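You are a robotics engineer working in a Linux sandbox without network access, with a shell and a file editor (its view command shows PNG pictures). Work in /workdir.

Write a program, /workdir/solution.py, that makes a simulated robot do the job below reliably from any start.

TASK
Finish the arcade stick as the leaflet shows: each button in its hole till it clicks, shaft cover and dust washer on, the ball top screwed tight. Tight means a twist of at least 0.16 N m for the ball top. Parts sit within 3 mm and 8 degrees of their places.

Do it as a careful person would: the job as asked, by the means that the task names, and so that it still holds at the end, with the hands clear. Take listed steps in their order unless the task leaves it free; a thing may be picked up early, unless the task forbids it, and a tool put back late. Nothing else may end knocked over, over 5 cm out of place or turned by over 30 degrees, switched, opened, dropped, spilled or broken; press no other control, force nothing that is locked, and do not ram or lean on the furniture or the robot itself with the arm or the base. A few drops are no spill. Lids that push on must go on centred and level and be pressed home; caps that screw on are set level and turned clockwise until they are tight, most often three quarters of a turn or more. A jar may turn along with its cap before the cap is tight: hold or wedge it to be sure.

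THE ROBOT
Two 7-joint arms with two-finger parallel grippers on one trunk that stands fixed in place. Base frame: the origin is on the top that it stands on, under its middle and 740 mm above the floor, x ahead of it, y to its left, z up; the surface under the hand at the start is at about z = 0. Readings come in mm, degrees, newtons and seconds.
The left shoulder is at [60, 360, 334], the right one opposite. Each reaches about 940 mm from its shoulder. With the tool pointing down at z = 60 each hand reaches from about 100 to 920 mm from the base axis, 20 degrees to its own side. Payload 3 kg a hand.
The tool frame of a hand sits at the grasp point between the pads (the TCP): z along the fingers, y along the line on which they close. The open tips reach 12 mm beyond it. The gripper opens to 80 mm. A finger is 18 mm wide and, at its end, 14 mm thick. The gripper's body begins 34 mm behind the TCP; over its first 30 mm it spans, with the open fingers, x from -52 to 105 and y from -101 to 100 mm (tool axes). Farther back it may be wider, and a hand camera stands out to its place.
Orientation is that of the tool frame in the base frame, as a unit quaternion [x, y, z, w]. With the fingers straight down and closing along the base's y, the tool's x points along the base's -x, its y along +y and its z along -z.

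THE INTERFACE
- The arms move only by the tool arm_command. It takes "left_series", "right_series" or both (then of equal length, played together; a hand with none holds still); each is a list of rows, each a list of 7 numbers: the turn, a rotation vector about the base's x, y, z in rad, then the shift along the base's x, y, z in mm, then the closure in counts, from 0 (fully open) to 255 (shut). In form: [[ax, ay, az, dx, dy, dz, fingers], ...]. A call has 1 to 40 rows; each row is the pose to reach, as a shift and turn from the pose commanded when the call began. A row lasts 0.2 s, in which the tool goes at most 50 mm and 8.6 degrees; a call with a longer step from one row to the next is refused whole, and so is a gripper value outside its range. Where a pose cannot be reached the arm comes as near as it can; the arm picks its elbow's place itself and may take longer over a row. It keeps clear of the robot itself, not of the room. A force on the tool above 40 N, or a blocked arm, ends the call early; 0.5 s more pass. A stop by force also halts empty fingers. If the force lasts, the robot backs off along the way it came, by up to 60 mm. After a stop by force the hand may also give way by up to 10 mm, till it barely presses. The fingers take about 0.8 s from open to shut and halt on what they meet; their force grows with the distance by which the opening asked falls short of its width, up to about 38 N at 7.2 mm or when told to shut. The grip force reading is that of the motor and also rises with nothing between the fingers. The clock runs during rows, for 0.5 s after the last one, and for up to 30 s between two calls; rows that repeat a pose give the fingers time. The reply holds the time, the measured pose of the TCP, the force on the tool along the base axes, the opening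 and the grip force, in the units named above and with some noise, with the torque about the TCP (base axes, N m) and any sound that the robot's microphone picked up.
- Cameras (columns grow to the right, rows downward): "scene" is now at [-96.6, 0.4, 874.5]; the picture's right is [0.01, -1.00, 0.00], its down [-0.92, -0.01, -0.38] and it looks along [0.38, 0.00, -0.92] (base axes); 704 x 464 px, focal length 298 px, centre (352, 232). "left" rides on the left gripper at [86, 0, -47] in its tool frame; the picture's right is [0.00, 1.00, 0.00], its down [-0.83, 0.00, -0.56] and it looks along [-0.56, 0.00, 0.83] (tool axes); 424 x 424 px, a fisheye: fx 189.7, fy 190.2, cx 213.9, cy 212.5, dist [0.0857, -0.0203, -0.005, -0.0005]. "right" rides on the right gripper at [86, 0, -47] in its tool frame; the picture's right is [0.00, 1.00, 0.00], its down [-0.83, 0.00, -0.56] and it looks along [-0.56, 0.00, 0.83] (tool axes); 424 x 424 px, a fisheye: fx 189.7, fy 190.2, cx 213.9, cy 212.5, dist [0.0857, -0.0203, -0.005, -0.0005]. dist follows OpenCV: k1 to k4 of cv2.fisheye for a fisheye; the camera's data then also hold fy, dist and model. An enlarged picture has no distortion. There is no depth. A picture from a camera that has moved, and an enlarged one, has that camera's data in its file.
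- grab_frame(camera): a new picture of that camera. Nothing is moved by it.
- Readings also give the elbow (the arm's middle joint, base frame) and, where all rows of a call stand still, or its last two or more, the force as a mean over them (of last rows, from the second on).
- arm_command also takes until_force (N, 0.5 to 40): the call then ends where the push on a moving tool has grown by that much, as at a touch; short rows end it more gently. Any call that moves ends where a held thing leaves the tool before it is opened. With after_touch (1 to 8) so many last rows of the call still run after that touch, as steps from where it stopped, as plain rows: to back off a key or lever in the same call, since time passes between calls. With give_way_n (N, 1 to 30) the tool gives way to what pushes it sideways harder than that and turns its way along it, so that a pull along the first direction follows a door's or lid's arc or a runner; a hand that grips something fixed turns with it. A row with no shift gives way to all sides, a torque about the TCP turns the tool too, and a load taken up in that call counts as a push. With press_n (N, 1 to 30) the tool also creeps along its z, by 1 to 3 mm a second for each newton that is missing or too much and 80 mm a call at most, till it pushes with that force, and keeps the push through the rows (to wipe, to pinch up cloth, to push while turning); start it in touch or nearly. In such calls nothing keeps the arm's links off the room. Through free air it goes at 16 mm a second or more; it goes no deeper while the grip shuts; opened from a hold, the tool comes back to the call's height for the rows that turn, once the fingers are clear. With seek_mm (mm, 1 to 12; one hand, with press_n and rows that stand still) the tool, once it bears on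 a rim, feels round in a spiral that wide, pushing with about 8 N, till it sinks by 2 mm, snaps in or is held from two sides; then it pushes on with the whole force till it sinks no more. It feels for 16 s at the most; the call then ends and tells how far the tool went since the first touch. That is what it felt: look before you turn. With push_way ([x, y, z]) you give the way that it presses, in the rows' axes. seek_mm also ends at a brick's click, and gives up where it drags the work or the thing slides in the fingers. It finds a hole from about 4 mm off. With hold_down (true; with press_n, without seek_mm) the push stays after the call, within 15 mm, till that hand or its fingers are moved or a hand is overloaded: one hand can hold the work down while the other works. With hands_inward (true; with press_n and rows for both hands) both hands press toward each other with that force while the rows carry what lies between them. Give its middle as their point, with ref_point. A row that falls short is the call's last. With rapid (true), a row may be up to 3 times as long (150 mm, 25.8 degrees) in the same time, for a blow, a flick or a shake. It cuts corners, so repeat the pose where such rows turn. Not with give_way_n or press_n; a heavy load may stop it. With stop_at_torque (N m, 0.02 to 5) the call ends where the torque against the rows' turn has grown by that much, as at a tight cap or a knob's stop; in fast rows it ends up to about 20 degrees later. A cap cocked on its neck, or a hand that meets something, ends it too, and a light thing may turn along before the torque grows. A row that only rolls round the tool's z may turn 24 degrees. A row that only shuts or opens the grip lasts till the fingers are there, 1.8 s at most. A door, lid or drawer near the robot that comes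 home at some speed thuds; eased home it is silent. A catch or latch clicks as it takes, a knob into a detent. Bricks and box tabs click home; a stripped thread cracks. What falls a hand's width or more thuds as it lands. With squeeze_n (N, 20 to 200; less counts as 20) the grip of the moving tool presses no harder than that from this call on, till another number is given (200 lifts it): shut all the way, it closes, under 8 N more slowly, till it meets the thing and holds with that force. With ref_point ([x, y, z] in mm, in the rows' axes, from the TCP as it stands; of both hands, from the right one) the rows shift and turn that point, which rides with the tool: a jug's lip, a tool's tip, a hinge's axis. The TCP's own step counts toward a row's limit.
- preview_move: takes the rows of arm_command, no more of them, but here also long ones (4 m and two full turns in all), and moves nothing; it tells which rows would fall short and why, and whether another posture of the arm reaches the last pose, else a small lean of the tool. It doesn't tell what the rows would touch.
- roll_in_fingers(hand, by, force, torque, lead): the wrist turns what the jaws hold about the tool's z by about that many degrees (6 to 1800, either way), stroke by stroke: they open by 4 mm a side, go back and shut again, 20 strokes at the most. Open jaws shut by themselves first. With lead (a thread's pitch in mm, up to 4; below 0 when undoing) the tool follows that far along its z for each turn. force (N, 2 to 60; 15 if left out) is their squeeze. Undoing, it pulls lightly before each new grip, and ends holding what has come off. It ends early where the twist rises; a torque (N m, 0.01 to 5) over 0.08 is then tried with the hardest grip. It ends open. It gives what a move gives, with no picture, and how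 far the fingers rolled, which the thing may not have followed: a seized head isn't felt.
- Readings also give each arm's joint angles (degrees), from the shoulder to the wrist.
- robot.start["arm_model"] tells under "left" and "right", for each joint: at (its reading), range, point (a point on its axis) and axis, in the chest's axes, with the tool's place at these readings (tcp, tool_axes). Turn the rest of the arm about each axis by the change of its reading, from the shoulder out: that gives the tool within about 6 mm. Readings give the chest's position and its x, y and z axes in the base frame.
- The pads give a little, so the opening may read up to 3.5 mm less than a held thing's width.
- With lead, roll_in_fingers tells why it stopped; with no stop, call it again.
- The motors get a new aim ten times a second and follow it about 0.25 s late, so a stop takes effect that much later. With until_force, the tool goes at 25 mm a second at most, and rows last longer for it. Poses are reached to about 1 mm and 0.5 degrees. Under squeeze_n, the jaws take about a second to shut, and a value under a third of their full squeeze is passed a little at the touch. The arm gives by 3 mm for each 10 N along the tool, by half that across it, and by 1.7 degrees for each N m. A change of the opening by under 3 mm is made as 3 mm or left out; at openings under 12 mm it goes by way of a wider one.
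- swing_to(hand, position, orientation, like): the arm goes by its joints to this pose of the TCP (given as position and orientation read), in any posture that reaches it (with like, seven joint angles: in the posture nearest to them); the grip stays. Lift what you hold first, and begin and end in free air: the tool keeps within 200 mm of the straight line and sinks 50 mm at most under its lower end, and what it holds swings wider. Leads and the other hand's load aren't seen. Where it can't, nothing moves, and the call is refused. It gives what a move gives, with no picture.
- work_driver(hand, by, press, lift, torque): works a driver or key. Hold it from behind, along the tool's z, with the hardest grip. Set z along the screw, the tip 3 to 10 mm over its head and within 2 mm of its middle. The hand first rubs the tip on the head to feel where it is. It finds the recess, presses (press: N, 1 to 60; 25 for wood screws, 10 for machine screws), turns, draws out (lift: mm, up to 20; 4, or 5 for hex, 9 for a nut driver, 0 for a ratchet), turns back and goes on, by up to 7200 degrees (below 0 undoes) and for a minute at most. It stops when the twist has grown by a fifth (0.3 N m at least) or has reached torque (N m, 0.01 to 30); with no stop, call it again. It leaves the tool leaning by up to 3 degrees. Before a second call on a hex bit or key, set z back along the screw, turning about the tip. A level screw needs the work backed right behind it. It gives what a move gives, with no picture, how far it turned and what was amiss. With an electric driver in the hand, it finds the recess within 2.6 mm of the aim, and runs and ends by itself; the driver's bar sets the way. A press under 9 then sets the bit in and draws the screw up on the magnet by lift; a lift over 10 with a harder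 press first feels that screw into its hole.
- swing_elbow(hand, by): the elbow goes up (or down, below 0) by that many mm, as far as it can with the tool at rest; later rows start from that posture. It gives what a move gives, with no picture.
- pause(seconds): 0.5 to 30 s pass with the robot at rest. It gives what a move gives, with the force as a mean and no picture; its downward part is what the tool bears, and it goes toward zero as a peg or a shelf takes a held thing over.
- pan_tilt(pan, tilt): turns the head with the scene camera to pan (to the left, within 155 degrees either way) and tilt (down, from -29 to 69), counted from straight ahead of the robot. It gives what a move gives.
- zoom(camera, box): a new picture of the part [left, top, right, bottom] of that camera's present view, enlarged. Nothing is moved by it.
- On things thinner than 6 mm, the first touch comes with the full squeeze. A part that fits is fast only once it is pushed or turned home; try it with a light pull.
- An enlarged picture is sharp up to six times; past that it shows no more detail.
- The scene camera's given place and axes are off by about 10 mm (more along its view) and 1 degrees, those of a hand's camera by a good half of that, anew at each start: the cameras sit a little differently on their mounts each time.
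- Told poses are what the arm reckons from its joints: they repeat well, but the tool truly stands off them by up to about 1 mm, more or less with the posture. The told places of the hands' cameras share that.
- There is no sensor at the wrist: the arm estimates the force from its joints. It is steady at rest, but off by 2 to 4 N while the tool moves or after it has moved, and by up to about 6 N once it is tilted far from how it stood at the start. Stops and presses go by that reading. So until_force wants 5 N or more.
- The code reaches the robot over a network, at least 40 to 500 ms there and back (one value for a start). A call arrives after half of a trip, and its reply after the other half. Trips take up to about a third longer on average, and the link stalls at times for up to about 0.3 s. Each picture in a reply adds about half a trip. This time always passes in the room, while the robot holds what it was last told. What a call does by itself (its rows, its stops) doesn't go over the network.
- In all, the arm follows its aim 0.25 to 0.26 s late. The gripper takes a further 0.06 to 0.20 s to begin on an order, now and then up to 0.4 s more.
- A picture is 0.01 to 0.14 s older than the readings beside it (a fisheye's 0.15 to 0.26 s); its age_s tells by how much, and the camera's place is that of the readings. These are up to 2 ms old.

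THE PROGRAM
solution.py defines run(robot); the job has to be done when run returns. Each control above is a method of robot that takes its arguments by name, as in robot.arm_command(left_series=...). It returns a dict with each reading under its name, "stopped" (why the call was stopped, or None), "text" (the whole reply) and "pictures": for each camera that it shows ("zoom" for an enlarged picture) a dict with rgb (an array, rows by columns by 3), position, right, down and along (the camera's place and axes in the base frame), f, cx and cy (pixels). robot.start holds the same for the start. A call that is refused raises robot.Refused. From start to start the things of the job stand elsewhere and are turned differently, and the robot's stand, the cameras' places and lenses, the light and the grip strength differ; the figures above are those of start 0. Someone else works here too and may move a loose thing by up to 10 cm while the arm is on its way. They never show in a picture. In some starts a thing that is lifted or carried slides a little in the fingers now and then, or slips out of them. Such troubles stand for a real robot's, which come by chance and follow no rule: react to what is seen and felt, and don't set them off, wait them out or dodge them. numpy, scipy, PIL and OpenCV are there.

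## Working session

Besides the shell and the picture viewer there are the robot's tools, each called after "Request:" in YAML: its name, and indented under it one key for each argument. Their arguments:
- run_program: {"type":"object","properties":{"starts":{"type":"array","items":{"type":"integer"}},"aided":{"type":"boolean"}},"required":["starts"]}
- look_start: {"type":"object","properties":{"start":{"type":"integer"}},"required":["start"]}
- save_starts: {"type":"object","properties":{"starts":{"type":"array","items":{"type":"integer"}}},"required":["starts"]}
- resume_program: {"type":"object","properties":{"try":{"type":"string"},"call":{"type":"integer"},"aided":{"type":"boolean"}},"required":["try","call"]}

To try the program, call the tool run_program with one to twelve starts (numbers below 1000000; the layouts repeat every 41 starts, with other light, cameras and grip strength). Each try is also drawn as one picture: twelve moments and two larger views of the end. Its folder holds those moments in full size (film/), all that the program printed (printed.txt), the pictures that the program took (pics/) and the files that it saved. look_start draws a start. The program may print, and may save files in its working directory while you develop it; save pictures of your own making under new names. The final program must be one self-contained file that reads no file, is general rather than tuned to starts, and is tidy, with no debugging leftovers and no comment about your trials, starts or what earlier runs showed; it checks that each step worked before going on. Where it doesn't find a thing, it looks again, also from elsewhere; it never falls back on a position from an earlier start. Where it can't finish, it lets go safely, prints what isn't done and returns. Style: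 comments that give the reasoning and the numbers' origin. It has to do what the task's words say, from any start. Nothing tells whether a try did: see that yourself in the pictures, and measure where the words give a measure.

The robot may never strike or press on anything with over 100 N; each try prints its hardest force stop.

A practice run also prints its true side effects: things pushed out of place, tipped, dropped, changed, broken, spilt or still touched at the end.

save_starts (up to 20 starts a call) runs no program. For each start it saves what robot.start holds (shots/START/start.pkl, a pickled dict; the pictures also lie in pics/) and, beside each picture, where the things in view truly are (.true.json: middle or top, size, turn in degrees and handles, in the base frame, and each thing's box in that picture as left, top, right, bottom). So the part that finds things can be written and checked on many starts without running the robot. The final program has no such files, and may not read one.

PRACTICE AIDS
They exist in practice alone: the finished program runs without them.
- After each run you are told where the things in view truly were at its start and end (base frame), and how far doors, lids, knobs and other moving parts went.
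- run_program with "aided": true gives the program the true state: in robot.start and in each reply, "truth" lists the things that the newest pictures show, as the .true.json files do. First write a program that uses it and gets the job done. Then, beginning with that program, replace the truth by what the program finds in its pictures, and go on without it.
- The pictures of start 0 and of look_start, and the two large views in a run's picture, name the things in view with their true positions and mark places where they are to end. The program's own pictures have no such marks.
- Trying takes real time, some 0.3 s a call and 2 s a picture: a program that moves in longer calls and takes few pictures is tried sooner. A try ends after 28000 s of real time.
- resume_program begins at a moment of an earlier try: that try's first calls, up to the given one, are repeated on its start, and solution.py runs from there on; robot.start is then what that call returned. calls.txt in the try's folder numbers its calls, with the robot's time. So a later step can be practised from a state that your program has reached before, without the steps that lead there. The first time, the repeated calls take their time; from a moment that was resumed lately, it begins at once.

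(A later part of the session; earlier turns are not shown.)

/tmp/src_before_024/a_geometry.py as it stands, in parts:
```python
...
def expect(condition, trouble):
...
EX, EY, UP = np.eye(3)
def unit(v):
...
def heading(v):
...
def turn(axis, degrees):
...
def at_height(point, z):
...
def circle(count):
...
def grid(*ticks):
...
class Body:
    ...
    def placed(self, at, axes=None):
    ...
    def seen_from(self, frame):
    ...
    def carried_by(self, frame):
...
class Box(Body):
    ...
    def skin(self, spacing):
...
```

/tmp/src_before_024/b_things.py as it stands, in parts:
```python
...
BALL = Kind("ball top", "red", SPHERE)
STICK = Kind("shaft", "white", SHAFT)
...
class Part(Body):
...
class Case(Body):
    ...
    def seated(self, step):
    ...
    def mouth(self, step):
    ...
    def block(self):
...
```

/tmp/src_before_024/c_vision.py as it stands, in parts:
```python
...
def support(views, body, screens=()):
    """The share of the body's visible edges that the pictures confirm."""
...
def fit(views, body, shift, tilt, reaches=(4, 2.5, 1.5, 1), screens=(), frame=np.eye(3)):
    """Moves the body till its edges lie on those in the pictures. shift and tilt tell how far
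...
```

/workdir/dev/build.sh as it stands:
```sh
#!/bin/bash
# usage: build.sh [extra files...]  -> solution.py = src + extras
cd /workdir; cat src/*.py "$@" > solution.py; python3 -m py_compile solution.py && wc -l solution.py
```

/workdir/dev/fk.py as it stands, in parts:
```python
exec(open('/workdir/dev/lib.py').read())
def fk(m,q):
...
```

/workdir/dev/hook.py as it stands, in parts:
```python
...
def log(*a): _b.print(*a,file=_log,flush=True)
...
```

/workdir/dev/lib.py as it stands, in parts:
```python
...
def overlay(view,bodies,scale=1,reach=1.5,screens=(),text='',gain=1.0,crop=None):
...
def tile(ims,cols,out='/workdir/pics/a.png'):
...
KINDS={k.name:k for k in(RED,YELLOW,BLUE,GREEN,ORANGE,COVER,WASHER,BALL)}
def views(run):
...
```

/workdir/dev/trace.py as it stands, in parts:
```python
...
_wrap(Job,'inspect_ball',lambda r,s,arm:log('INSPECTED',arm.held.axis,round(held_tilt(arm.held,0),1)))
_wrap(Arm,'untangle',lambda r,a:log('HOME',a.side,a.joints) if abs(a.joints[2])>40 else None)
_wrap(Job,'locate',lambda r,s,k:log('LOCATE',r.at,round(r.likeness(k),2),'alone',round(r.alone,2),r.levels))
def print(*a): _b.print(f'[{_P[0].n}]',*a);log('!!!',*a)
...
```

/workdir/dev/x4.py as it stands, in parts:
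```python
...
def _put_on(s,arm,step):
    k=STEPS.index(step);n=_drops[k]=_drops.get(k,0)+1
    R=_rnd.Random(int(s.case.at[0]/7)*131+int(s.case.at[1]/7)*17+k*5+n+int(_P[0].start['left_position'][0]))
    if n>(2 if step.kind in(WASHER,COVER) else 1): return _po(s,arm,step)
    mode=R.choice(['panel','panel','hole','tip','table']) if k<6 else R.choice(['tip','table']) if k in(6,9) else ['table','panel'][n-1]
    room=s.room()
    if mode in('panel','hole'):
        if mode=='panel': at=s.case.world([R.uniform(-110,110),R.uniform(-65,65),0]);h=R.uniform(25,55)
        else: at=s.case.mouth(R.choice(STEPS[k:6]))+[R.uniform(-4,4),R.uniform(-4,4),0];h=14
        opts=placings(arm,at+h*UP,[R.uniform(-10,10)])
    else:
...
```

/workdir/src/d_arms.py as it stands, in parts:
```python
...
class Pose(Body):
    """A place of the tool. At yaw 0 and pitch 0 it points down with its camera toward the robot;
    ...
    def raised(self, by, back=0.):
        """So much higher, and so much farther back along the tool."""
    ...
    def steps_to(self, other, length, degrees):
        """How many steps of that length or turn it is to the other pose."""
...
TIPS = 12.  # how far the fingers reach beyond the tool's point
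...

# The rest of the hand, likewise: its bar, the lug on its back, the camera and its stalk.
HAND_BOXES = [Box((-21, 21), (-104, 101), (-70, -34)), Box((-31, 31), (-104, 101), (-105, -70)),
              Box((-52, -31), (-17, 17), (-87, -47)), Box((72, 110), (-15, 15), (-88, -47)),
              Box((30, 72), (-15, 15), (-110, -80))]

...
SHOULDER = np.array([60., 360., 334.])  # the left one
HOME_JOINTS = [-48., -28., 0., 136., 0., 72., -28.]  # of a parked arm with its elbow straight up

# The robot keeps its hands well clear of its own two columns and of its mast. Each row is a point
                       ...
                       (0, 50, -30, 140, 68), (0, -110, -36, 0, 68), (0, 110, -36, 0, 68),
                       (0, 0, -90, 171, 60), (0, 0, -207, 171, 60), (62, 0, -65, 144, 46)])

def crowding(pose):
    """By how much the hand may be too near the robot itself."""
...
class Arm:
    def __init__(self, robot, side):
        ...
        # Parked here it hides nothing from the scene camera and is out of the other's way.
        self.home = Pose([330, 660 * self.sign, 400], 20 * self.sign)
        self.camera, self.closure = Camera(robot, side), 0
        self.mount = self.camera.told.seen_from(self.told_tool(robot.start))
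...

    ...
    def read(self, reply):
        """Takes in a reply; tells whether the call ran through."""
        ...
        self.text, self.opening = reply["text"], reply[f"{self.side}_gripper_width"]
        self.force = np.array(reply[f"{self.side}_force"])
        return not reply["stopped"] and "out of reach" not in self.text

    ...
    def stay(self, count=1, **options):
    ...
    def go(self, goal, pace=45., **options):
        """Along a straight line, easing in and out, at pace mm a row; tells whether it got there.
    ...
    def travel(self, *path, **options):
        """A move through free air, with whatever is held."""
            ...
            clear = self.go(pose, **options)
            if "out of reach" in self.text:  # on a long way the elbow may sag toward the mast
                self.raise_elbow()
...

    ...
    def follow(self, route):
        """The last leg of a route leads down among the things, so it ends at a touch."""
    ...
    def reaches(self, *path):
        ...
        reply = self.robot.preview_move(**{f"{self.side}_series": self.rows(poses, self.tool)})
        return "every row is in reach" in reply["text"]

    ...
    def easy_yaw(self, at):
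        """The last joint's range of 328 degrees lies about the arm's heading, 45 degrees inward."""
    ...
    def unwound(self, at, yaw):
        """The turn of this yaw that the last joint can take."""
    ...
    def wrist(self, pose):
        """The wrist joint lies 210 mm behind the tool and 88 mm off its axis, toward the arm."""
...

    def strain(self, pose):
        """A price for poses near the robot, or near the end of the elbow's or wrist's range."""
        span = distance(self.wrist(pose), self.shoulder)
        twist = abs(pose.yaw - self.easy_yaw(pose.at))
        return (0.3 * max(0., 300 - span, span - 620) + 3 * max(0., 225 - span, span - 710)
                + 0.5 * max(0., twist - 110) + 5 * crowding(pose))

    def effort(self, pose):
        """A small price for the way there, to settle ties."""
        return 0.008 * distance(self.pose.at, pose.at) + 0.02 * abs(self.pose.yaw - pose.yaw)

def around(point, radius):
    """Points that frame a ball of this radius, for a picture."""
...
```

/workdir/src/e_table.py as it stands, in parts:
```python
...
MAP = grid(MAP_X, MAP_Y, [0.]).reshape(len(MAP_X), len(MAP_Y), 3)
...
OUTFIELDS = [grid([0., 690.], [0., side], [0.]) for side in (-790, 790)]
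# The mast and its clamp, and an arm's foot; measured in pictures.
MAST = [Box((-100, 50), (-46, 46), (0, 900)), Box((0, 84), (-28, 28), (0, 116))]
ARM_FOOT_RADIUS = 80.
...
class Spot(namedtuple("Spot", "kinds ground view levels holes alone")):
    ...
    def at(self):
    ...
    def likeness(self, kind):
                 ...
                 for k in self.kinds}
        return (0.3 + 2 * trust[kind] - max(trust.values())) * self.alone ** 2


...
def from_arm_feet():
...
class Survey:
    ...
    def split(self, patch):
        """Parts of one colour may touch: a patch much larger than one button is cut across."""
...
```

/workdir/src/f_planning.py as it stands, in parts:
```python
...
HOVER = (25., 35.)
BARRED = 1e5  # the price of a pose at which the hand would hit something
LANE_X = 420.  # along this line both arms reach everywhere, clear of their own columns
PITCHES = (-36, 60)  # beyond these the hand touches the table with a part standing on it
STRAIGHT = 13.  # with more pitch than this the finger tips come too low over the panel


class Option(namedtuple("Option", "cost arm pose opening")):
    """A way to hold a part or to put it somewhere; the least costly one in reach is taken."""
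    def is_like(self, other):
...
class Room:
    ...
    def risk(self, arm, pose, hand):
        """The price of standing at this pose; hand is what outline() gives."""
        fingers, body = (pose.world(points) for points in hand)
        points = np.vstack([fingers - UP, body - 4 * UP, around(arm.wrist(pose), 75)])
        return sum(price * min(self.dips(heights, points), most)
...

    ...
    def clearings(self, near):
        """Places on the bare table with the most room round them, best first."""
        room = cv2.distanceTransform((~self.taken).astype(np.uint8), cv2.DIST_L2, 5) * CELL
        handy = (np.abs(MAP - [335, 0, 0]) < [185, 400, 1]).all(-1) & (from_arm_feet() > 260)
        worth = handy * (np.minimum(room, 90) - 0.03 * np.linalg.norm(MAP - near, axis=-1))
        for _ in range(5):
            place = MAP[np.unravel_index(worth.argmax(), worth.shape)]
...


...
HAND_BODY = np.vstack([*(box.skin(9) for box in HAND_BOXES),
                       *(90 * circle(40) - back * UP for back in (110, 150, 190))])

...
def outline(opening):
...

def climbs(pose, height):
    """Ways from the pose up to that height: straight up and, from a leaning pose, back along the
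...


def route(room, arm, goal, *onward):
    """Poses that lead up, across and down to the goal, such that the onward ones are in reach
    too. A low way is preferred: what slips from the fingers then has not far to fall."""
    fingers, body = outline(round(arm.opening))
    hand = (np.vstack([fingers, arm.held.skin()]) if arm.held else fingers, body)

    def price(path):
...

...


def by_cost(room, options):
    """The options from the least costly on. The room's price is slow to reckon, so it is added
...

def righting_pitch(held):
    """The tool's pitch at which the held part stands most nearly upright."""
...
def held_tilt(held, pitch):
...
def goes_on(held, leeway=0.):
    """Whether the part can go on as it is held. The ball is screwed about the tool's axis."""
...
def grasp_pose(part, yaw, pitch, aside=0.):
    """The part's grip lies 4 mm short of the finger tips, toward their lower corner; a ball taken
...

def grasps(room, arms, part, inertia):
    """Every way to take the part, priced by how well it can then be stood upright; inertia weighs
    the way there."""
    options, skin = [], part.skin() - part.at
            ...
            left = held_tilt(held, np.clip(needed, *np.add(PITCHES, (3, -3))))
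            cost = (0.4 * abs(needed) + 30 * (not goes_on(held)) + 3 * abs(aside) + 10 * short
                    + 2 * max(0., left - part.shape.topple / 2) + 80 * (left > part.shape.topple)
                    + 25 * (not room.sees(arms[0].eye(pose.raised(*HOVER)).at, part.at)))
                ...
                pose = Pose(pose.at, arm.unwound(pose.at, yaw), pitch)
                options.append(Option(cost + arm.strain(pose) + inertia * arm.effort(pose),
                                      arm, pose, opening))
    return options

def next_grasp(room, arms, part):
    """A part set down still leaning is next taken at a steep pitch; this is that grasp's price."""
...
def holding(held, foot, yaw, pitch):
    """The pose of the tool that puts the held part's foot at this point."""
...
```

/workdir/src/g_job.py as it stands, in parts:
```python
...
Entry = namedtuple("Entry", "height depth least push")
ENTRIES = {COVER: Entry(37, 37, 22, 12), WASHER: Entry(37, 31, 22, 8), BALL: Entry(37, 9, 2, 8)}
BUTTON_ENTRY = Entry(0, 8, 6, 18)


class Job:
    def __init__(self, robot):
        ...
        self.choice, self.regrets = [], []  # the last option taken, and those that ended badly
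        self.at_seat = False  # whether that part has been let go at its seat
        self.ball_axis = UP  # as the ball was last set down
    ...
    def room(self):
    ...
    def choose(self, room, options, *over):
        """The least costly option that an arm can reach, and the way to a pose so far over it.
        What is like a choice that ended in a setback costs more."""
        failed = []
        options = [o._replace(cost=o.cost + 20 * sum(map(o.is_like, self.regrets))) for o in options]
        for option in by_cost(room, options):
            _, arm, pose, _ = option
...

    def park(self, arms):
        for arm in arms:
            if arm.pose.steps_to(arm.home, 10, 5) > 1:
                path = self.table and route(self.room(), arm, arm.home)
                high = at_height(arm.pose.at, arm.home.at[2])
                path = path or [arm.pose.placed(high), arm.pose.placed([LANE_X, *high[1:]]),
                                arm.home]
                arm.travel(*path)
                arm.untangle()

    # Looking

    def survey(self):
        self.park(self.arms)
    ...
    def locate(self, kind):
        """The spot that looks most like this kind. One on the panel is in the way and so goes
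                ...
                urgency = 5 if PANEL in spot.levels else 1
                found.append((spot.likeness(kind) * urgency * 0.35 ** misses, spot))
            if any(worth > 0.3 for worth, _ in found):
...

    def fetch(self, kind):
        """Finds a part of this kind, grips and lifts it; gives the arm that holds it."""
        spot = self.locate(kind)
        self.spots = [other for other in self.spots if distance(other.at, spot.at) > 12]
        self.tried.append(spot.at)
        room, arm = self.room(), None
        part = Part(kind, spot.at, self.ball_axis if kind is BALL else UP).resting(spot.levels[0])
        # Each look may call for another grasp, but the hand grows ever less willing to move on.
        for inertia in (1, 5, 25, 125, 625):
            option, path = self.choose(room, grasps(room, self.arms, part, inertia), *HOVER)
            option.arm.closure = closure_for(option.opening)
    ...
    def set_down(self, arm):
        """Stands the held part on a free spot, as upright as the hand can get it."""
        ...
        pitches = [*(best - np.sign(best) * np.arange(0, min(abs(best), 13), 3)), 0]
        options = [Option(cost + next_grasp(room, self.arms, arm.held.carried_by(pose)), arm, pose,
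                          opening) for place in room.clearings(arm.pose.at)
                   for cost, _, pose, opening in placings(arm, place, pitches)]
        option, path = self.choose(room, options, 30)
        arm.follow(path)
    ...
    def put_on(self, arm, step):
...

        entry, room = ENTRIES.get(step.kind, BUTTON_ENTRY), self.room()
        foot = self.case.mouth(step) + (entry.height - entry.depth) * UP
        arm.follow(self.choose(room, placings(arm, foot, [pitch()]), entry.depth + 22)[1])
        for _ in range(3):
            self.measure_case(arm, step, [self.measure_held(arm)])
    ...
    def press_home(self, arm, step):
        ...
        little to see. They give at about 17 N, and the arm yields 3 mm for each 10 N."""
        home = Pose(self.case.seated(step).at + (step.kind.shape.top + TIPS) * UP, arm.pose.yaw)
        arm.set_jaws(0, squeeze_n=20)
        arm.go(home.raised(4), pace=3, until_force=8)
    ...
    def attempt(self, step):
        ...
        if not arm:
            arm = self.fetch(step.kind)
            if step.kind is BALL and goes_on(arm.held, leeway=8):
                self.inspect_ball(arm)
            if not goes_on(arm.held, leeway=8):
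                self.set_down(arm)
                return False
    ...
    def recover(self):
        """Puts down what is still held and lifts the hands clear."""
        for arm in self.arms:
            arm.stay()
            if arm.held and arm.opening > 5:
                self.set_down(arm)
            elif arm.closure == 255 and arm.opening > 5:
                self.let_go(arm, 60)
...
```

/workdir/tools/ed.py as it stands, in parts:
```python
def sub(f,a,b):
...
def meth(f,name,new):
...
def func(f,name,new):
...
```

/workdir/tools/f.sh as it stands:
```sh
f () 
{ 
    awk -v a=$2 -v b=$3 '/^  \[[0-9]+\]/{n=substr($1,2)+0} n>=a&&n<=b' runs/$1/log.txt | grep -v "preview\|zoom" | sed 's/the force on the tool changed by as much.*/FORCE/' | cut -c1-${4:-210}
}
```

```bash
cd /workdir && cp -r src /tmp/src_before_026 && cat > /tmp/e1.py <<'EOF'
exec(open('/workdir/tools/ed.py').read())
# --- arms
sub(D,'''# The rest of the hand, likewise: its bar, the lug on its back, the camera and its stalk.
HAND_BOXES = [Box((-21, 21), (-104, 101), (-70, -34)), Box((-31, 31), (-104, 101), (-105, -70)),
              Box((-52, -31), (-17, 17), (-87, -47)), Box((72, 110), (-15, 15), (-88, -47)),
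              Box((30, 72), (-15, 15), (-110, -80))]''','''# The rest of the hand, likewise: its bar, the lug on its back, the camera and its stalk.
HAND_BOXES = [Box((-21, 21), (-104, 101), (-70, -34)), Box((-33, 33), (-104, 101), (-155, -70)),
              Box((-52, -31), (-17, 17), (-87, -47)), Box((72, 110), (-15, 15), (-88, -47)),
              Box((30, 72), (-15, 15), (-110, -80))]''')
sub(D,'''HOME_JOINTS = [-48., -28., 0., 136., 0., 72., -28.]  # of a parked arm with its elbow straight up
''','''ALOFT = np.array([403., 0., 66.])  # from the shoulder to a hand that is high over everything
''')
sub(D,'(0, 0, -207, 171, 60)','(0, 0, -207, 195, 60)')
sub(D,'''        self.home = Pose([330, 660 * self.sign, 400], 20 * self.sign)
''','''        self.home = self.aloft(48 * self.sign, 20 * self.sign)
''')
sub(D,'''        self.force = np.array(reply[f"{self.side}_force"])
        return not reply["stopped"] and "out of reach" not in self.text''','''        self.cramped = "out of reach" in self.text
        return not reply["stopped"] and not self.cramped''')
sub(D,'''            if "out of reach" in self.text:  # on a long way the elbow may sag toward the mast''','''            if self.cramped:  # on a long way the elbow may sag toward the mast''')
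meth(D,'untangle','''
    def aloft(self, bearing, yaw):
        return Pose(self.shoulder + turn(UP, bearing) @ ALOFT, yaw)

    def swing(self, pose):
        """By the joints from one pose aloft to another, to end with the elbow straight up. Along
        rows the arm picks its elbow's place itself and drifts into postures that reach less."""
        bearing = heading(pose.at - self.shoulder)
        joints = [-self.sign * bearing, -28, 0, 136, 0, 72, self.sign * (pose.yaw - bearing)]
        if np.abs(np.subtract(self.joints, joints)).max() > 30:
            with suppress(self.robot.Refused):
                self.read(self.robot.swing_to(
                    hand=self.side, position=pose.at.tolist(), like=joints,
                    orientation=Rotation.from_matrix(pose.axes).as_quat().tolist()))

    def face(self, goal):
        """An arm that is aloft turns toward the goal, as far as the mast and its joints let it."""
        if self.pose.at[2] > self.home.at[2] - 10:
            bearing = self.sign * np.clip(self.sign * heading(goal.at - self.shoulder), -58, 48)
            easy = self.easy_yaw(self.aloft(bearing, 0).at)
            self.swing(self.aloft(bearing, np.clip(goal.yaw, easy - 140, easy + 140)))
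''')
sub(D,'''        return "every row is in reach" in reply["text"]''','''        self.cramped = "every row is in reach" not in reply["text"]
        return not self.cramped''')
meth(D,'strain','''
    def strain(self, pose):
        """A price for poses near the robot, or near the end of a joint's range. The wrist can be
        235 to 725 mm from the shoulder, and on its way up a low one has to pass it."""
        reach = self.wrist(pose) - self.shoulder
        span, passing = np.linalg.norm([reach, at_height(reach, max(reach[2], 0))], axis=1)
        twist = abs(pose.yaw - self.easy_yaw(pose.at))
        return (0.3 * max(0., 300 - passing, span - 620) + 2 * max(0., 255 - passing, span - 700)
                + 0.5 * max(0., twist - 110) + 5 * crowding(pose))
''')
# --- table
sub(E,'''# The mast and its clamp, and an arm's foot; measured in pictures.
MAST = [Box((-100, 50), (-46, 46), (0, 900)), Box((0, 84), (-28, 28), (0, 116))]''','''# The mast with its clamp and foot, and an arm's foot; measured in pictures.
MAST = [Box((-100, 25), (-25, 25), (0, 900)), Box((0, 84), (-29, 29), (0, 118)),
        Box((-100, 50), (-50, 50), (0, 55))]''')
sub(E,'''        return (0.3 + 2 * trust[kind] - max(trust.values())) * self.alone ** 2''','''        return max(0., 0.3 + 2 * trust[kind] - max(trust.values())) ** 3 * self.alone ** 2''')
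# --- planning
sub(F,'''STRAIGHT = 13.  # with more pitch than this the finger tips come too low over the panel
''','''STRAIGHT = 13.  # with more pitch than this the finger tips come too low over the panel
REGRASP = 30.  # the price of setting a part down to take it anew
''')
sub(F,'''        points = np.vstack([fingers - UP, body - 4 * UP, around(arm.wrist(pose), 75)])''','''        points = np.vstack([fingers - UP, body - 3 * UP, around(arm.wrist(pose), 75)])''')
sub(F,'''        worth = handy * (np.minimum(room, 90) - 0.03 * np.linalg.norm(MAP - near, axis=-1))
        for _ in range(5):''','''        worth = handy * (np.minimum(room, 90) + 0.1 * np.minimum(from_arm_feet(), 380)
                         - 0.03 * np.linalg.norm(MAP - near, axis=-1))
        for _ in range(7):''')
sub(F,'''        """Places on the bare table with the most room round them, best first."""''','''        """Places on the bare table with much room round them and in easy reach, best first."""''')
sub(F,'''*(90 * circle(40) - back * UP for back in (110, 150, 190))])''','''*(50 * circle(24) - back * UP for back in range(110, 291, 30))])''')
sub(F,'''def climbs(pose, height):''','''def laden_outline(arm):
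    fingers, body = outline(round(arm.opening))
    return np.vstack([fingers, arm.held.skin()]) if arm.held else fingers, body


def climbs(pose, height):''')
sub(F,'''    fingers, body = outline(round(arm.opening))
    hand = (np.vstack([fingers, arm.held.skin()]) if arm.held else fingers, body)
''','''    arm.face(goal)
    hand = laden_outline(arm)
''')
sub(F,'''def by_cost(room, options):''','''def loosen(room, arm):
    """Short steps take a cramped arm to where it moves more freely."""
    def price(pose):
        return (arm.strain(pose) + room.risk(arm, pose, laden_outline(arm))
                + (abs(pose.at[0] - LANE_X) - pose.at[2]) / 20)

    for _ in range(3):
        steps = 30 * unit(grid((-1, 0, 1), (-1, 0, 1), (0, 1)))
        for pose in sorted((arm.pose.placed(arm.pose.at + step) for step in steps), key=price):
            if price(pose) < BARRED and arm.reaches(pose) and arm.go(pose, 10, until_force=8):
                break


def by_cost(room, options):''')
sub(F,'''def grasps(room, arms, part, inertia):
    """Every way to take the part, priced by how well it can then be stood upright; inertia weighs
    the way there."""''','''def grasps(room, arms, part, onward, inertia):
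    """Every way to take the part, priced by how well it can then be stood upright and brought to
    its seat; inertia weighs the way there."""''')
sub(F,'''            cost = (0.4 * abs(needed) + 30 * (not goes_on(held)) + 3 * abs(aside) + 10 * short
''','''            cost = (0.4 * abs(needed) + 3 * abs(aside) + 10 * short
''')
sub(F,'''                options.append(Option(cost + arm.strain(pose) + inertia * arm.effort(pose),
                                      arm, pose, opening))''','''                own = arm.strain(pose) + inertia * arm.effort(pose)
                own += onward(arm, needed) if goes_on(held) else REGRASP
                options.append(Option(cost + own, arm, pose, opening))''')
func(F,'next_grasp','''
def next_grasp(room, arms, part, onward):
    """The price of taking up a part that is set down so; one that leans needs a steep pitch."""
    if part.tilt < part.shape.topple:
        return min(arm.strain(Pose(part.at, arm.easy_yaw(part.at))) + onward(arm, 0)
                   for arm in arms)
    poses = [(arm, grasp_pose(part, arm.unwound(part.at, heading(part.axis) + side), pitch)[0])
             for arm in arms for side, pitch in ((0, PITCHES[1] - 3), (180, PITCHES[0] + 6))]
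    return min(100., *(arm.strain(pose) + room.risk(arm, pose, outline(46)) for arm, pose in poses))
''')
func(F,'placings','''
def placings(arm, held, foot, pitches):
    """Every way to bring the held part's foot to this point and let go there."""
    options, opening = [], np.ptp(held.skin()[:, 1]) + 8
    for yaw, pitch in grid(np.arange(0, 360, 15), pitches):
        pose = holding(held, foot, arm.unwound(foot, yaw), pitch)
        low = held.carried_by(pose)
        pose = pose.raised(foot[2] + low.depth - low.at[2])
        cost = 4 * held_tilt(held, pitch) + arm.strain(pose) + arm.effort(pose)
        options.append(Option(cost, arm, pose, opening))
    return options


def prospects(room, arms, kind, foot):
    """Gives onward(arm, pitch): how much worse than the best it is for an arm that holds such a
    part at that pitch to bring its foot to this point. At worst it hands the part over."""
    part, pitches = Part(kind, SHOULDER), [0] if kind is BALL else range(-12, 13, 3)

    def price(arm, pitch):
        options = placings(arm, part.seen_from(grasp_pose(part, 0, pitch)[0]), foot, [pitch])
        return next((option.cost for option in by_cost(room, options)), BARRED)

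    prices = np.array([[price(arm, pitch) for pitch in pitches] for arm in arms])
    prices = np.minimum(prices - prices.min(), REGRASP)
    return lambda arm, pitch: np.interp(pitch, pitches, prices[arms.index(arm)])
''')
# --- job
sub(G,'''BUTTON_ENTRY = Entry(0, 8, 6, 18)
''','''ENTRIES.update({step.kind: Entry(0, 8, 6, 18) for step in BUTTON_STEPS})
''')
sub(G,'''        self.at_seat = False  # whether''','''        self.onward = None  # the prospects of that part at its seat
        self.at_seat = False  # whether''')
sub(G,'''        What is like a choice that ended in a setback costs more."""
        failed = []
        options = [o._replace(cost=o.cost + 20 * sum(map(o.is_like, self.regrets))) for o in options]
''','''        An arm whose choice ended in a setback costs more, the more so for a like choice."""
        failed = []
        for bad in self.regrets:
            options = [o._replace(cost=o.cost + 5 * (o.arm is bad.arm) + 15 * o.is_like(bad))
                       for o in options]
''')
meth(G,'park','''
    def park(self, arms):
        for arm in arms:
            if arm.pose.at[2] < arm.home.at[2] - 10 or self.table is None:
                high = at_height(arm.pose.at, arm.home.at[2])
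                path = (route(self.room(), arm, arm.home) if self.table else
                        [arm.pose.placed(high), arm.pose.placed([LANE_X, *high[1:]]), arm.home])
                expect(path, f"the {arm.side} arm has no free way back")
                arm.travel(*path)
            arm.swing(arm.home)
            if arm.pose.steps_to(arm.home, 10, 5) > 1:
                arm.travel(arm.home)
''')
sub(G,'urgency * 0.35 ** misses','urgency * 0.6 ** misses')
sub(G,'''grasps(room, self.arms, part, inertia), *HOVER)''','''grasps(room, self.arms, part, self.onward, inertia),
                                       *HOVER)''')
sub(G,'''    def fetch(self, kind):
        """Finds a part of this kind, grips and lifts it; gives the arm that holds it."""
        spot = self.locate(kind)
''','''    def way_in(self, step):
        """Where the step's part has its foot when the hand has lowered it."""
        entry = ENTRIES[step.kind]
        return self.case.mouth(step) + (entry.height - entry.depth) * UP

    def fetch(self, step):
        """Finds a part for this step, grips and lifts it; gives the arm that holds it."""
        kind, spot = step.kind, self.locate(step.kind)
''')
sub(G,'''        room, arm = self.room(), None
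''','''        room, arm = self.room(), None
        self.onward = prospects(room, self.arms, kind, self.way_in(step))
''')
sub(G,'''        options = [Option(cost + next_grasp(room, self.arms, arm.held.carried_by(pose)), arm, pose,
                          opening) for place in room.clearings(arm.pose.at)
                   for cost, _, pose, opening in placings(arm, place, pitches)]
''','''        options = [o._replace(cost=o.cost + next_grasp(room, self.arms, part, self.onward))
                   for place in room.clearings(arm.pose.at)
                   for o in placings(arm, arm.held, place, pitches)
                   for part in [arm.held.carried_by(o.pose)]]
''')
sub(G,'''        entry, room = ENTRIES.get(step.kind, BUTTON_ENTRY), self.room()
        foot = self.case.mouth(step) + (entry.height - entry.depth) * UP
        arm.follow(self.choose(room, placings(arm, foot, [pitch()]), entry.depth + 22)[1])
''','''        entry, options = ENTRIES[step.kind], placings(arm, arm.held, self.way_in(step), [pitch()])
        arm.follow(self.choose(self.room(), options, entry.depth + 22)[1])
''')
sub(G,'''        home = Pose(self.case.seated(step).at + (step.kind.shape.top + TIPS) * UP, arm.pose.yaw)
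''','''        # A leaning hand keeps its lean, and presses with the lower edge of its finger tips.
        home = Pose(np.zeros(3), arm.pose.yaw, arm.pose.pitch)
        home = home.placed(self.case.seated(step).at + step.kind.shape.top * UP
                           - home.axes @ [-np.clip(home.pitch, -8, 8), 0, TIPS])
''')
sub(G,'''            arm = self.fetch(step.kind)
''','''            arm = self.fetch(step)
''')
sub(G,'''            if not goes_on(arm.held, leeway=8):
                self.set_down(arm)''','''            if (not goes_on(arm.held, leeway=8)
                    or self.onward(arm, righting_pitch(arm.held)) >= REGRASP):
                self.set_down(arm)''')
sub(G,'''        for arm in self.arms:
            arm.stay()
''','''        for arm in self.arms:
            if arm.cramped and self.table:
                loosen(self.room(), arm)
            arm.stay()
''')
EOF
python3 /tmp/e1.py && grep -n "\.force" src/*.py; sed -i "s/^_wrap(Arm,'untangle'.*/_wrap(None,'loosen',lambda r,room,a:log('LOOSENED',a.side,a.pose.at,a.joints))\n_wrap(None,'prospects',lambda r,room,arms,k,f:log('PROSPECTS',f[:2],*[np.round([r(a,p) for p in (-12,-6,0,6,12)]) for a in arms]))/" dev/trace.py && sed -i 's/placings(arm,at/placings(arm,arm.held,at/g' dev/x4.py && dev/build.sh dev/hook.py dev/trace.py
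```

```text
1820 solution.py
```

```bash
cd /workdir && python3 - <<'EOF'
exec(open('/workdir/tools/ed.py').read())
sub(F,'Part(kind, SHOULDER)','Part(kind, 200 * UP)')
sub(F,'np.ptp(held.skin()[:, 1]) + 8','np.ptp(held.skin()[:, 1]) + 9')
EOF
grep -n "SEATED dust\|HELD.*tilt 34" -B2 runs/024_start19/log.txt | grep zoom | cut -c1-60; ls runs/024_start19/*.jpg | tail -32 | xargs -n1 basename | tr '\n' ' '
```

```text
592-  [480] zoom {'camera': 'right'}
605-  [490] zoom {'camera': 'right'}
628-  [507] zoom {'camera': 'right'}
637-  [513] zoom {'camera': 'right'}
641-  [515] zoom {'camera': 'right'}
v376.jpg v377.jpg v391.jpg v402.jpg v403.jpg v416.jpg v417.jpg v430.jpg v441.jpg v442.jpg v447.jpg v448.jpg v461.jpg v472.jpg v473.jpg v480.jpg v481.jpg v489.jpg v490.jpg v506.jpg v507.jpg v512.jpg v513.jpg v514.jpg v515.jpg v556.jpg v593.jpg v606.jpg v671.jpg v737.jpg v802.jpg v963.jpg 
```

```bash
cd /workdir && python3 - <<'EOF'
exec(open('dev/lib.py').read())
tile([cv2.resize(np.array(Image.open(f'runs/024_start19/v{n}.jpg')),(480,480)) for n in (472,480,490,507,513,515)],3)
EOF
. tools/f.sh; f 024_start19 470 492 200
```

```text
  [470] 691.9s arm r 7  at [229.0, 64.6, 119.9] f [-1.4, -0.8, -0.8] tz -0.11 w 36.7 
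  [471] 693.2s arm r 3 {'until_force': 12} at [229.0, 64.7, 120.8] f [-1.2, -1.4, -0.3] tz -0.13 w 36.7 
HELD [-0.01  0.08  7.96] axis [ 0.01  0.01 -1.  ] support 0.85 off [-1.05 -0.23 -0.16] true tilt 1
CASE [220.67 -13.33  52.5 ] -102.1 moved [ 0.74 -0.43 -0.  ] support 0.71
  [474] 695.3s arm r 5  at [228.9, 64.6, 103.0] f [-1.4, -0.8, -0.8] tz -0.03 w 36.7 
  [475] 699.9s arm r 31 {'until_force': 8} at [229.3, 65.2, 84.0] f [-1.6, -1.4, 0.0] tz -0.15 w 36.3 stopped in row 20 (right hand): FORCE
  [476] 701.2s arm r 15 {'until_force': 8} at [229.3, 65.5, 83.8] f [-2.2, -1.8, 0.2] tz -0.02 w 35.9 stopped in row 4 (right hand): FORCE
  [477] 707.1s arm r 3 {'press_n': 8, 'seek_mm': 3, 'push_way': [0, 0, -1]} at [228.9, 65.2, 83.3] f [-2.1, -1.1, 0.7] tz -0.08 w 35.9 the right tool went since the first touch: [-0.1, -0.5, -0.3] | s
  [478] 708.1s arm r 2  at [229.0, 65.3, 83.4] f [-2.0, -1.4, -0.1] tz 0.07 w 35.9 
  [479] 710.1s arm r 7  at [229.7, 65.2, 120.2] f [-2.4, -0.9, -1.4] tz -0.24 w 35.9 
HELD [-2.04 -0.04  8.13] axis [-0.07  0.01 -1.  ] support 0.31 off [-0.74  2.1  -0.95] true tilt 34
CASE [220.96 -13.28  52.5 ] -102.04 moved [ 0.29  0.05 -0.  ] support 0.73
  [482] 712.3s arm r 5  at [229.3, 61.8, 102.2] f [-2.1, 0.0, -0.6] tz -0.11 w 35.9 
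  [483] 715.9s arm r 30 {'until_force': 8} at [229.6, 62.4, 89.5] f [-1.8, -1.8, -1.2] tz -0.01 w 35.9 stopped in row 15 (right hand): FORCE
  [484] 717.4s arm r 20 {'until_force': 8} at [230.0, 62.5, 89.1] f [-1.4, -1.1, 0.2] tz -0.19 w 35.9 stopped in row 4 (right hand): FORCE
  [485] 723.4s arm r 3 {'press_n': 8, 'seek_mm': 3, 'push_way': [0, 0, -1]} at [228.7, 63.7, 64.8] f [-2.1, -0.8, -0.6] tz -0.08 w 35.5 the right tool went since the first touch: [-1.2, 1.1, -24.0] | 
  [486] 724.5s arm r 2  at [228.5, 63.7, 67.2] f [-1.4, -1.1, -0.8] tz 0.06 w 35.5 
  [487] 725.5s arm r 1  at [228.4, 63.7, 67.1] f [-1.4, -1.1, -0.8] tz 0.07 w 45.6 
  [488] 727.5s arm r 7  at [228.7, 63.5, 117.4] f [-2.3, -1.0, -0.5] tz -0.15 w 45.6 
CASE [220.58 -13.48  52.5 ] -101.97 moved [-0.38 -0.2  -0.  ] support 0.76
SEATED dust washer inf off [-0.06  0.48  0.5 ] true tilt 0
!!! Setback: the dust washer is not in its seat
  [491] 728.9s arm l 1  at [330.2, 659.6, 400.4] f [-0.4, 0.9, 0.2] tz -0.07 w 0.0 
  [492] 729.7s arm r 1  at [228.6, 63.5, 117.4] f [-2.2, -1.1, -0.6] tz -0.17 w 45.6 
=== STEP 8 dust washer
```

View /workdir/pics/a.png

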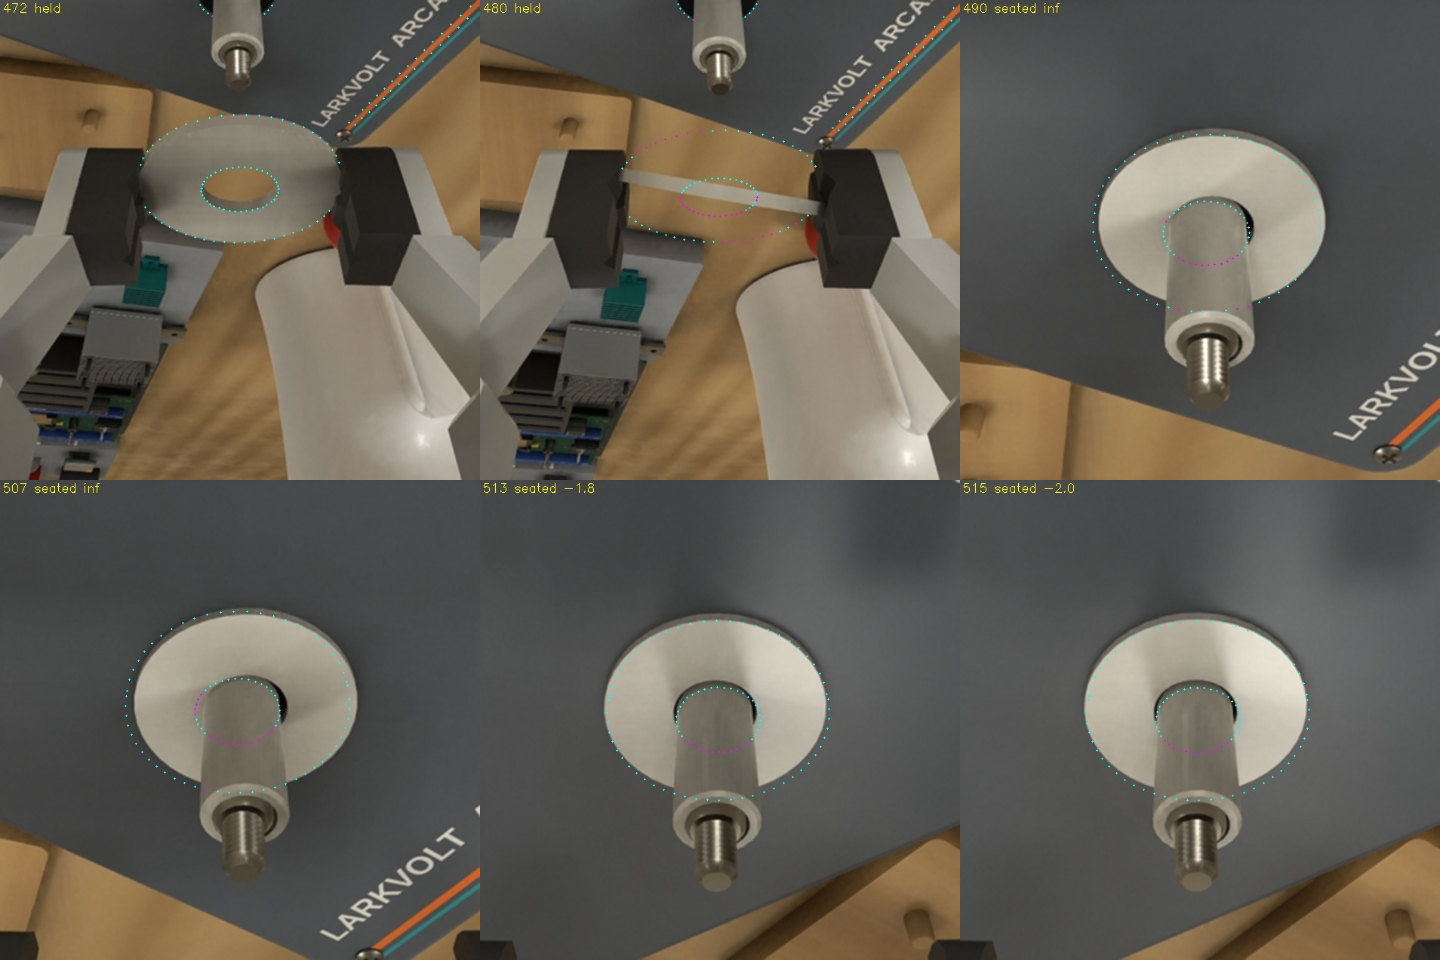

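```bash
cd /workdir && cat > tools/stats.py <<'EOF'
import sys,re,glob
for d in sorted(sum((glob.glob(f'/workdir/runs/{p}_*') for p in sys.argv[1:]),[])):
    try: L=open(d+'/log.txt').read().split('=== STEP ')[1:]
    except FileNotFoundError: continue
    S={}
    for s in L:
        k=int(s[0]);e=S.setdefault(k,[0,0,0,0]);e[0]+=1;e[1]+=s.count('seek_mm');e[2]+=s.count('!!! Setback');e[3]+=s.count('\nHELD')
    t=re.findall(r'\] ([\d.]+)s ',L[-1]) if L else ['0']
    print(d.split('/')[-1].ljust(13),' '.join((f"{e[0]}"+('s'*e[1] if e[1]<4 else f's{e[1]}')+(f"!{e[2]}" if e[2] else '')).ljust(6) for k,e in S.items()),'OK' if 'is finished' in L[-1] else 'FAIL',t[-1] if t else '',re.findall(r'CPU (\d+)',L[-1]))
EOF
python3 tools/stats.py 019 020 022 024; for r in runs/02[24]_*; do awk '/=== STEP [789]/{p=1} p&&/^HELD/{h=$0} p&&/^CASE/&&h{print FILENAME, substr(h,1,110), substr($0,1,70); h=""}' $r/log.txt; done | sed 's/runs.//; s/.log.txt//; s/axis.*support/sup/' | cut -c1-130
```

```text
022_start0 HELD [-0.19  0.17 14.61] sup 0.
022_start0 HELD [0.13 0.17 8.13] sup 0.
022_start0 HELD [-0.31  0.18  2.49] sup 0
022_start14 HELD [-2.7   0.   14.57] sup 0
022_start14 HELD [-0.03  0.09  8.02] sup 0.
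022_start14 HELD [-0.03  0.12  2.76] sup 0
022_start6 HELD [ 1.26 -0.13 14.35] sup 0
022_start6 HELD [0.42 0.33 7.39] sup 0
022_start6 HELD [0.99 0.34 2.49] sup 0
024_start19 HELD [ 0.03 -0.11 14.44] sup 
024_start19 HELD [-0.01  0.08  7.96] sup 0
024_start19 HELD [-2.04 -0.04  8.13] sup 
024_start2 HELD [-0.76 -0.27 14.77] sup 0.
024_start2 HELD [ 0.33 -0.16  8.21] sup 0
024_start2 HELD [ 0.65 -0.01  3.43] sup 0
024_start3 HELD [-0.5   0.16 14.59] sup 0.65 off [-0.98 -0.66 -0.6 ] true tilt 0 CASE [ 327.29 -106.84   52.5 ] -85.58 moved [ 0.0
024_start3 HELD [-1.03 -0.46  8.2 ] sup 0.83 off [ 0.58 -1.17 -0.14] true tilt 0 CASE [ 326.7  -107.47   52.5 ] -85.88 moved [-0.7
024_start3 HELD [0.76 0.04 2.57] sup 0
024_start5 HELD [ 0.33 -0.23 14.21] sup 0
024_start5 HELD [-0.05 -0.26  8.09] sup 0
024_start5 HELD [-0.35 -0.11  3.33] sup 0
024_start9 HELD [ 2.2  -0.48 13.56] sup 0.7
024_start9 HELD [-0.   -0.21  8.79] sup 0.7Traceback (most recent call last):
  File "/workdir/tools/stats.py", line 9, in <module>
    print(d.split('/')[-1].ljust(13),' '.join((f"{e[0]}"+('s'*e[1] if e[1]<4 else f's{e[1]}')+(f"!{e[2]}" if e[2] else '')).ljust(6) for k,e in S.items()),'OK' if 'is finished' in L[-1] else 'FAIL',t[-1] if t else '',re.findall(r'CPU (\d+)',L[-1]))
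                                                                                                                                                                                    ~^^^^
IndexError: list index out of range
```

```bash
cd /workdir && sed -i 's/^    S={}/    if not L: continue\n    S={}/' tools/stats.py && python3 tools/stats.py 020 022 024; for r in runs/02[24]_*; do awk '/=== STEP/{p=($3>=7)} p&&/until_force.: (8|12)} .* stopped/{print FILENAME, substr($0,1,150)}' $r/log.txt; done | sed 's/runs.//; s/.log.txt//' | cut -c1-170
```

```text
022_start0    1      1      1      1      1      1      1s     1      1      1      OK 828.0 ['43']
022_start14   1      1      1      1s     1      3!2    1      1      1      6!1    OK 1215.5 ['72']
022_start17   1      1      1      1      1      12!12  FAIL 1206.2 ['87']
022_start6    1      1s     1s     1      1      1      2      1      1      4      OK 1195.8 ['69']
024_start17   1      1      1      1      1      1      16!32  FAIL 663.3 ['48']
024_start19   2!1    1      1      1      2!1    1s     1s     1      2ss!1  16!16  FAIL 2112.4 ['194']
024_start2    1      1      1      1ss    1s     1      1s     1      1      1      OK 1034.7 ['51']
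024_start3    3!1    1s     1      1      2      1      1      1s     1      1      OK 1028.4 ['80']
024_start4    1      1      1      1      1      1s     16!16  FAIL 1294.2 ['99']
024_start5    1s     2      1      2!1    1      1      1      1      1      1      OK 1001.0 ['62']
024_start7    7!6    1      1      16!32  FAIL 643.8 ['71']
024_start9    1      1      1      1      1      1      2      1      1      16!16  FAIL 1834.2 ['168']
022_start0   [274] 546.3s arm r 31 {'until_force': 8} at [312.6, 64.1, 85.3] f [0.1, 1.5, -0.6] tz -0.02 w 36.1 stopped in row 19 (right hand): the force on the 
022_start0   [310] 622.0s arm r 12 {'until_force': 8} at [312.4, 62.6, 104.0] f [-2.6, -0.6, -1.4] tz 0.01 w 32.5 stopped in row 8 (right hand): the force on the
022_start0   [311] 623.4s arm r 6 {'until_force': 8} at [312.4, 62.6, 104.0] f [-1.7, -0.8, 0.2] tz 0.02 w 32.5 stopped in row 4 (right hand): the force on the t
022_start14   [485] 1028.4s arm r 12 {'until_force': 8} at [312.9, 113.1, 104.5] f [-1.8, 1.4, 2.5] tz 0.08 w 33.1 stopped in row 7 (right hand): the force on the
022_start14   [486] 1029.9s arm r 6 {'until_force': 8} at [312.9, 113.1, 104.5] f [-1.3, 1.6, 2.6] tz 0.05 w 33.1 stopped in row 4 (right hand): the force on the 
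022_start6   [458] 997.5s arm r 12 {'until_force': 8} at [261.5, 113.6, 104.3] f [-1.8, -0.9, 1.2] tz 0.03 w 32.8 stopped in row 7 (right hand): the force on the
022_start6   [459] 999.0s arm r 6 {'until_force': 8} at [261.5, 113.6, 104.3] f [-1.9, -0.9, 1.7] tz 0.05 w 32.8 stopped in row 4 (right hand): the force on the 
024_start19   [475] 699.9s arm r 31 {'until_force': 8} at [229.3, 65.2, 84.0] f [-1.6, -1.4, 0.0] tz -0.15 w 36.3 stopped in row 20 (right hand): the force on the
024_start19   [476] 701.2s arm r 15 {'until_force': 8} at [229.3, 65.5, 83.8] f [-2.2, -1.8, 0.2] tz -0.02 w 35.9 stopped in row 4 (right hand): the force on the 
024_start19   [483] 715.9s arm r 30 {'until_force': 8} at [229.6, 62.4, 89.5] f [-1.8, -1.8, -1.2] tz -0.01 w 35.9 stopped in row 15 (right hand): the force on th
024_start19   [484] 717.4s arm r 20 {'until_force': 8} at [230.0, 62.5, 89.1] f [-1.4, -1.1, 0.2] tz -0.19 w 35.9 stopped in row 4 (right hand): the force on the 
024_start2   [445] 845.9s arm r 12 {'until_force': 8} at [326.8, 29.0, 104.7] f [-2.6, -2.0, 1.6] tz 0.02 w 33.0 stopped in row 8 (right hand): the force on the 
024_start3   [437] 708.5s arm r 35 {'until_force': 8} at [313.7, -28.6, 106.9] f [1.0, 2.0, 2.7] tz 0.03 w 11.6 stopped in row 15 (right hand): the force on the 
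024_start3   [438] 710.1s arm r 23 {'until_force': 12} at [313.9, -28.3, 106.8] f [1.9, 2.2, 3.7] tz -0.02 w 11.6 stopped in row 5 (right hand): the force on the
024_start3   [522] 852.3s arm r 12 {'until_force': 8} at [313.2, -29.7, 104.0] f [-1.0, -1.0, 4.4] tz 0.06 w 32.9 stopped in row 8 (right hand): the force on the
024_start5   [477] 815.1s arm l 12 {'until_force': 8} at [316.9, -16.7, 104.6] f [1.1, 3.6, 1.5] tz 0.22 w 32.4 stopped in row 8 (left hand): the force on the to
024_start9   [1026] 1568.1s arm l 6 {'until_force': 12} at [576.4, 560.0, 99.0] f [-1.2, -0.3, 0.6] tz -0.03 w 44.5 stopped in row 4 (left hand): the force on th
024_start9   [1225] 1826.3s arm l 6 {'until_force': 12} at [600.9, 551.5, 132.6] f [-0.5, -0.1, -0.5] tz 0.15 w 44.1 stopped in row 2 (left hand): the force on t
```

```bash
cd /workdir && cat > dev/t22.py <<'EOF'
exec(open('/workdir/dev/lib.py').read())
import re
ims=[]
for run in '022_start0 022_start14 022_start6 024_start19 024_start2 024_start3 024_start5 024_start9'.split():
    V=views(run);ns=sorted(V);L=open(f'/workdir/runs/{run}/log.txt').read()
    for a,b in zip(ns,ns[1:]):
        d=V[b];side=['left','right'].index(d['side']);held=d['arms'][side][2]
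        if d['done']<7 or held is None or b!=a+1 or V[a]['arms'][side][2] is None: continue
        kind=KINDS[held[4]];part=Part(kind,held[1],held[2][:,2]).carried_by(d['tool'])
        v=d['view'];case=fit([v],d['case'],(3,3,.01),(.01,.01,.5),(5,3,2,1,1),[part])
        tgt=case.seated(COVER_STEP) if d['done']>7 else Part(STICK,case.mouth(COVER_STEP))
        out=[]
        for vv in (v,V[a]['view']):
            f=fit([vv],tgt,(1.5,1.5,.01),.01,(2,1.5,1,1),[part,case.block()]);out.append((f.at-tgt.at)[:2]);out.append(round(support([vv],f,[part]),2))
        f=fit([v],tgt,(1.5,1.5,.01),.01,(2,1.5,1,1),[part,case.block()])
        tr=[o['centre'] for o in d['truth'] if kind.name in o['name']]
        print(run,b,kind.name,*out,'fwd',d['tool'].axes[:2,0].round(2))
        ims.append(overlay(v,[f],3,crop=200,screens=[part],text=f'{run[4:]} {b}'))
tile(ims,8)
EOF
python3 dev/t22.py
```

```text
022_start0 249 shaft cover [-0.62 -1.54] 0.56 [-0.64 -1.6 ] 0.59 fwd [-0.5  -0.87]
022_start0 272 dust washer [-0.28 -0.75] 0.87 [-0.05 -0.8 ] 0.8 fwd [ 0.26 -0.97]
022_start0 308 ball top [ 0.1  -0.74] 0.75 [ 0.14 -0.78] 0.76 fwd [-0.01 -1.  ]
022_start14 281 shaft cover [-0.63 -0.52] 0.58 [-1.18 -0.69] 0.75 fwd [-0.95 -0.26]
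022_start14 305 dust washer [ 0.2  -0.17] 0.82 [ 0.2  -0.43] 0.76 fwd [ 0.26 -0.96]
022_start14 483 ball top [ 0.04 -0.53] 0.68 [ 0.2  -0.67] 0.78 fwd [ 0. -1.]
022_start6 291 shaft cover [-0.6   0.86] 0.55 [-0.62  0.64] 0.61 fwd [-0.49  0.85]
022_start6 314 dust washer [-0.05  0.25] 0.88 [0.23 0.11] 0.83 fwd [ 0.26 -0.97]
022_start6 456 ball top [ 0.03 -0.11] 0.7 [ 0.13 -0.16] 0.77 fwd [-0. -1.]
024_start19 442 shaft cover [-0.95 -0.64] 0.56 [-1.19 -0.78] 0.68 fwd [-0.97 -0.26]
024_start19 473 dust washer [-0.04 -0.51] 0.85 [ 0.04 -0.72] 0.8 fwd [ 0.25 -0.97]
024_start19 481 dust washer [-0.   -0.53] 0.87 [ 0.06 -0.75] 0.82 fwd [ 0.25 -0.97]
024_start2 361 shaft cover [-0.86  0.12] 0.48 [-1.41  0.03] 0.59 fwd [-1.   -0.01]
024_start2 391 dust washer [-0.33 -0.32] 0.8 [-0.34 -0.46] 0.74 fwd [-0.26 -0.96]
024_start2 443 ball top [-0.47 -0.69] 0.63 [-0.43 -0.78] 0.76 fwd [ 0. -1.]
024_start3 435 shaft cover [1.04 0.71] 0.61 [0.99 0.73] 0.68 fwd [0.71 0.71]
024_start3 469 dust washer [ 0.09 -0.3 ] 0.89 [ 0.05 -0.38] 0.86 fwd [-0.94  0.25]
024_start3 520 ball top [ 0.39 -0.12] 0.75 [ 0.41 -1.06] 0.75 fwd [-0. -1.]
024_start5 393 shaft cover [-0.18 -1.29] 0.55 [-0.04 -1.45] 0.64 fwd [-0.25 -0.97]
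024_start5 422 dust washer [ 0.11 -0.64] 0.84 [ 0.23 -0.55] 0.78 fwd [ 0.26 -0.97]
024_start5 475 ball top [0.19 0.29] 0.7 [0.14 0.39] 0.76 fwd [0. 1.]
024_start9 366 shaft cover [-0.25 -0.62] 0.39 [0.95 0.62] 0.57 fwd [0.94 0.25]
024_start9 399 dust washer [-0.24  0.21] 0.88 [-0.15  0.23] 0.82 fwd [ 0.26 -0.96]
```

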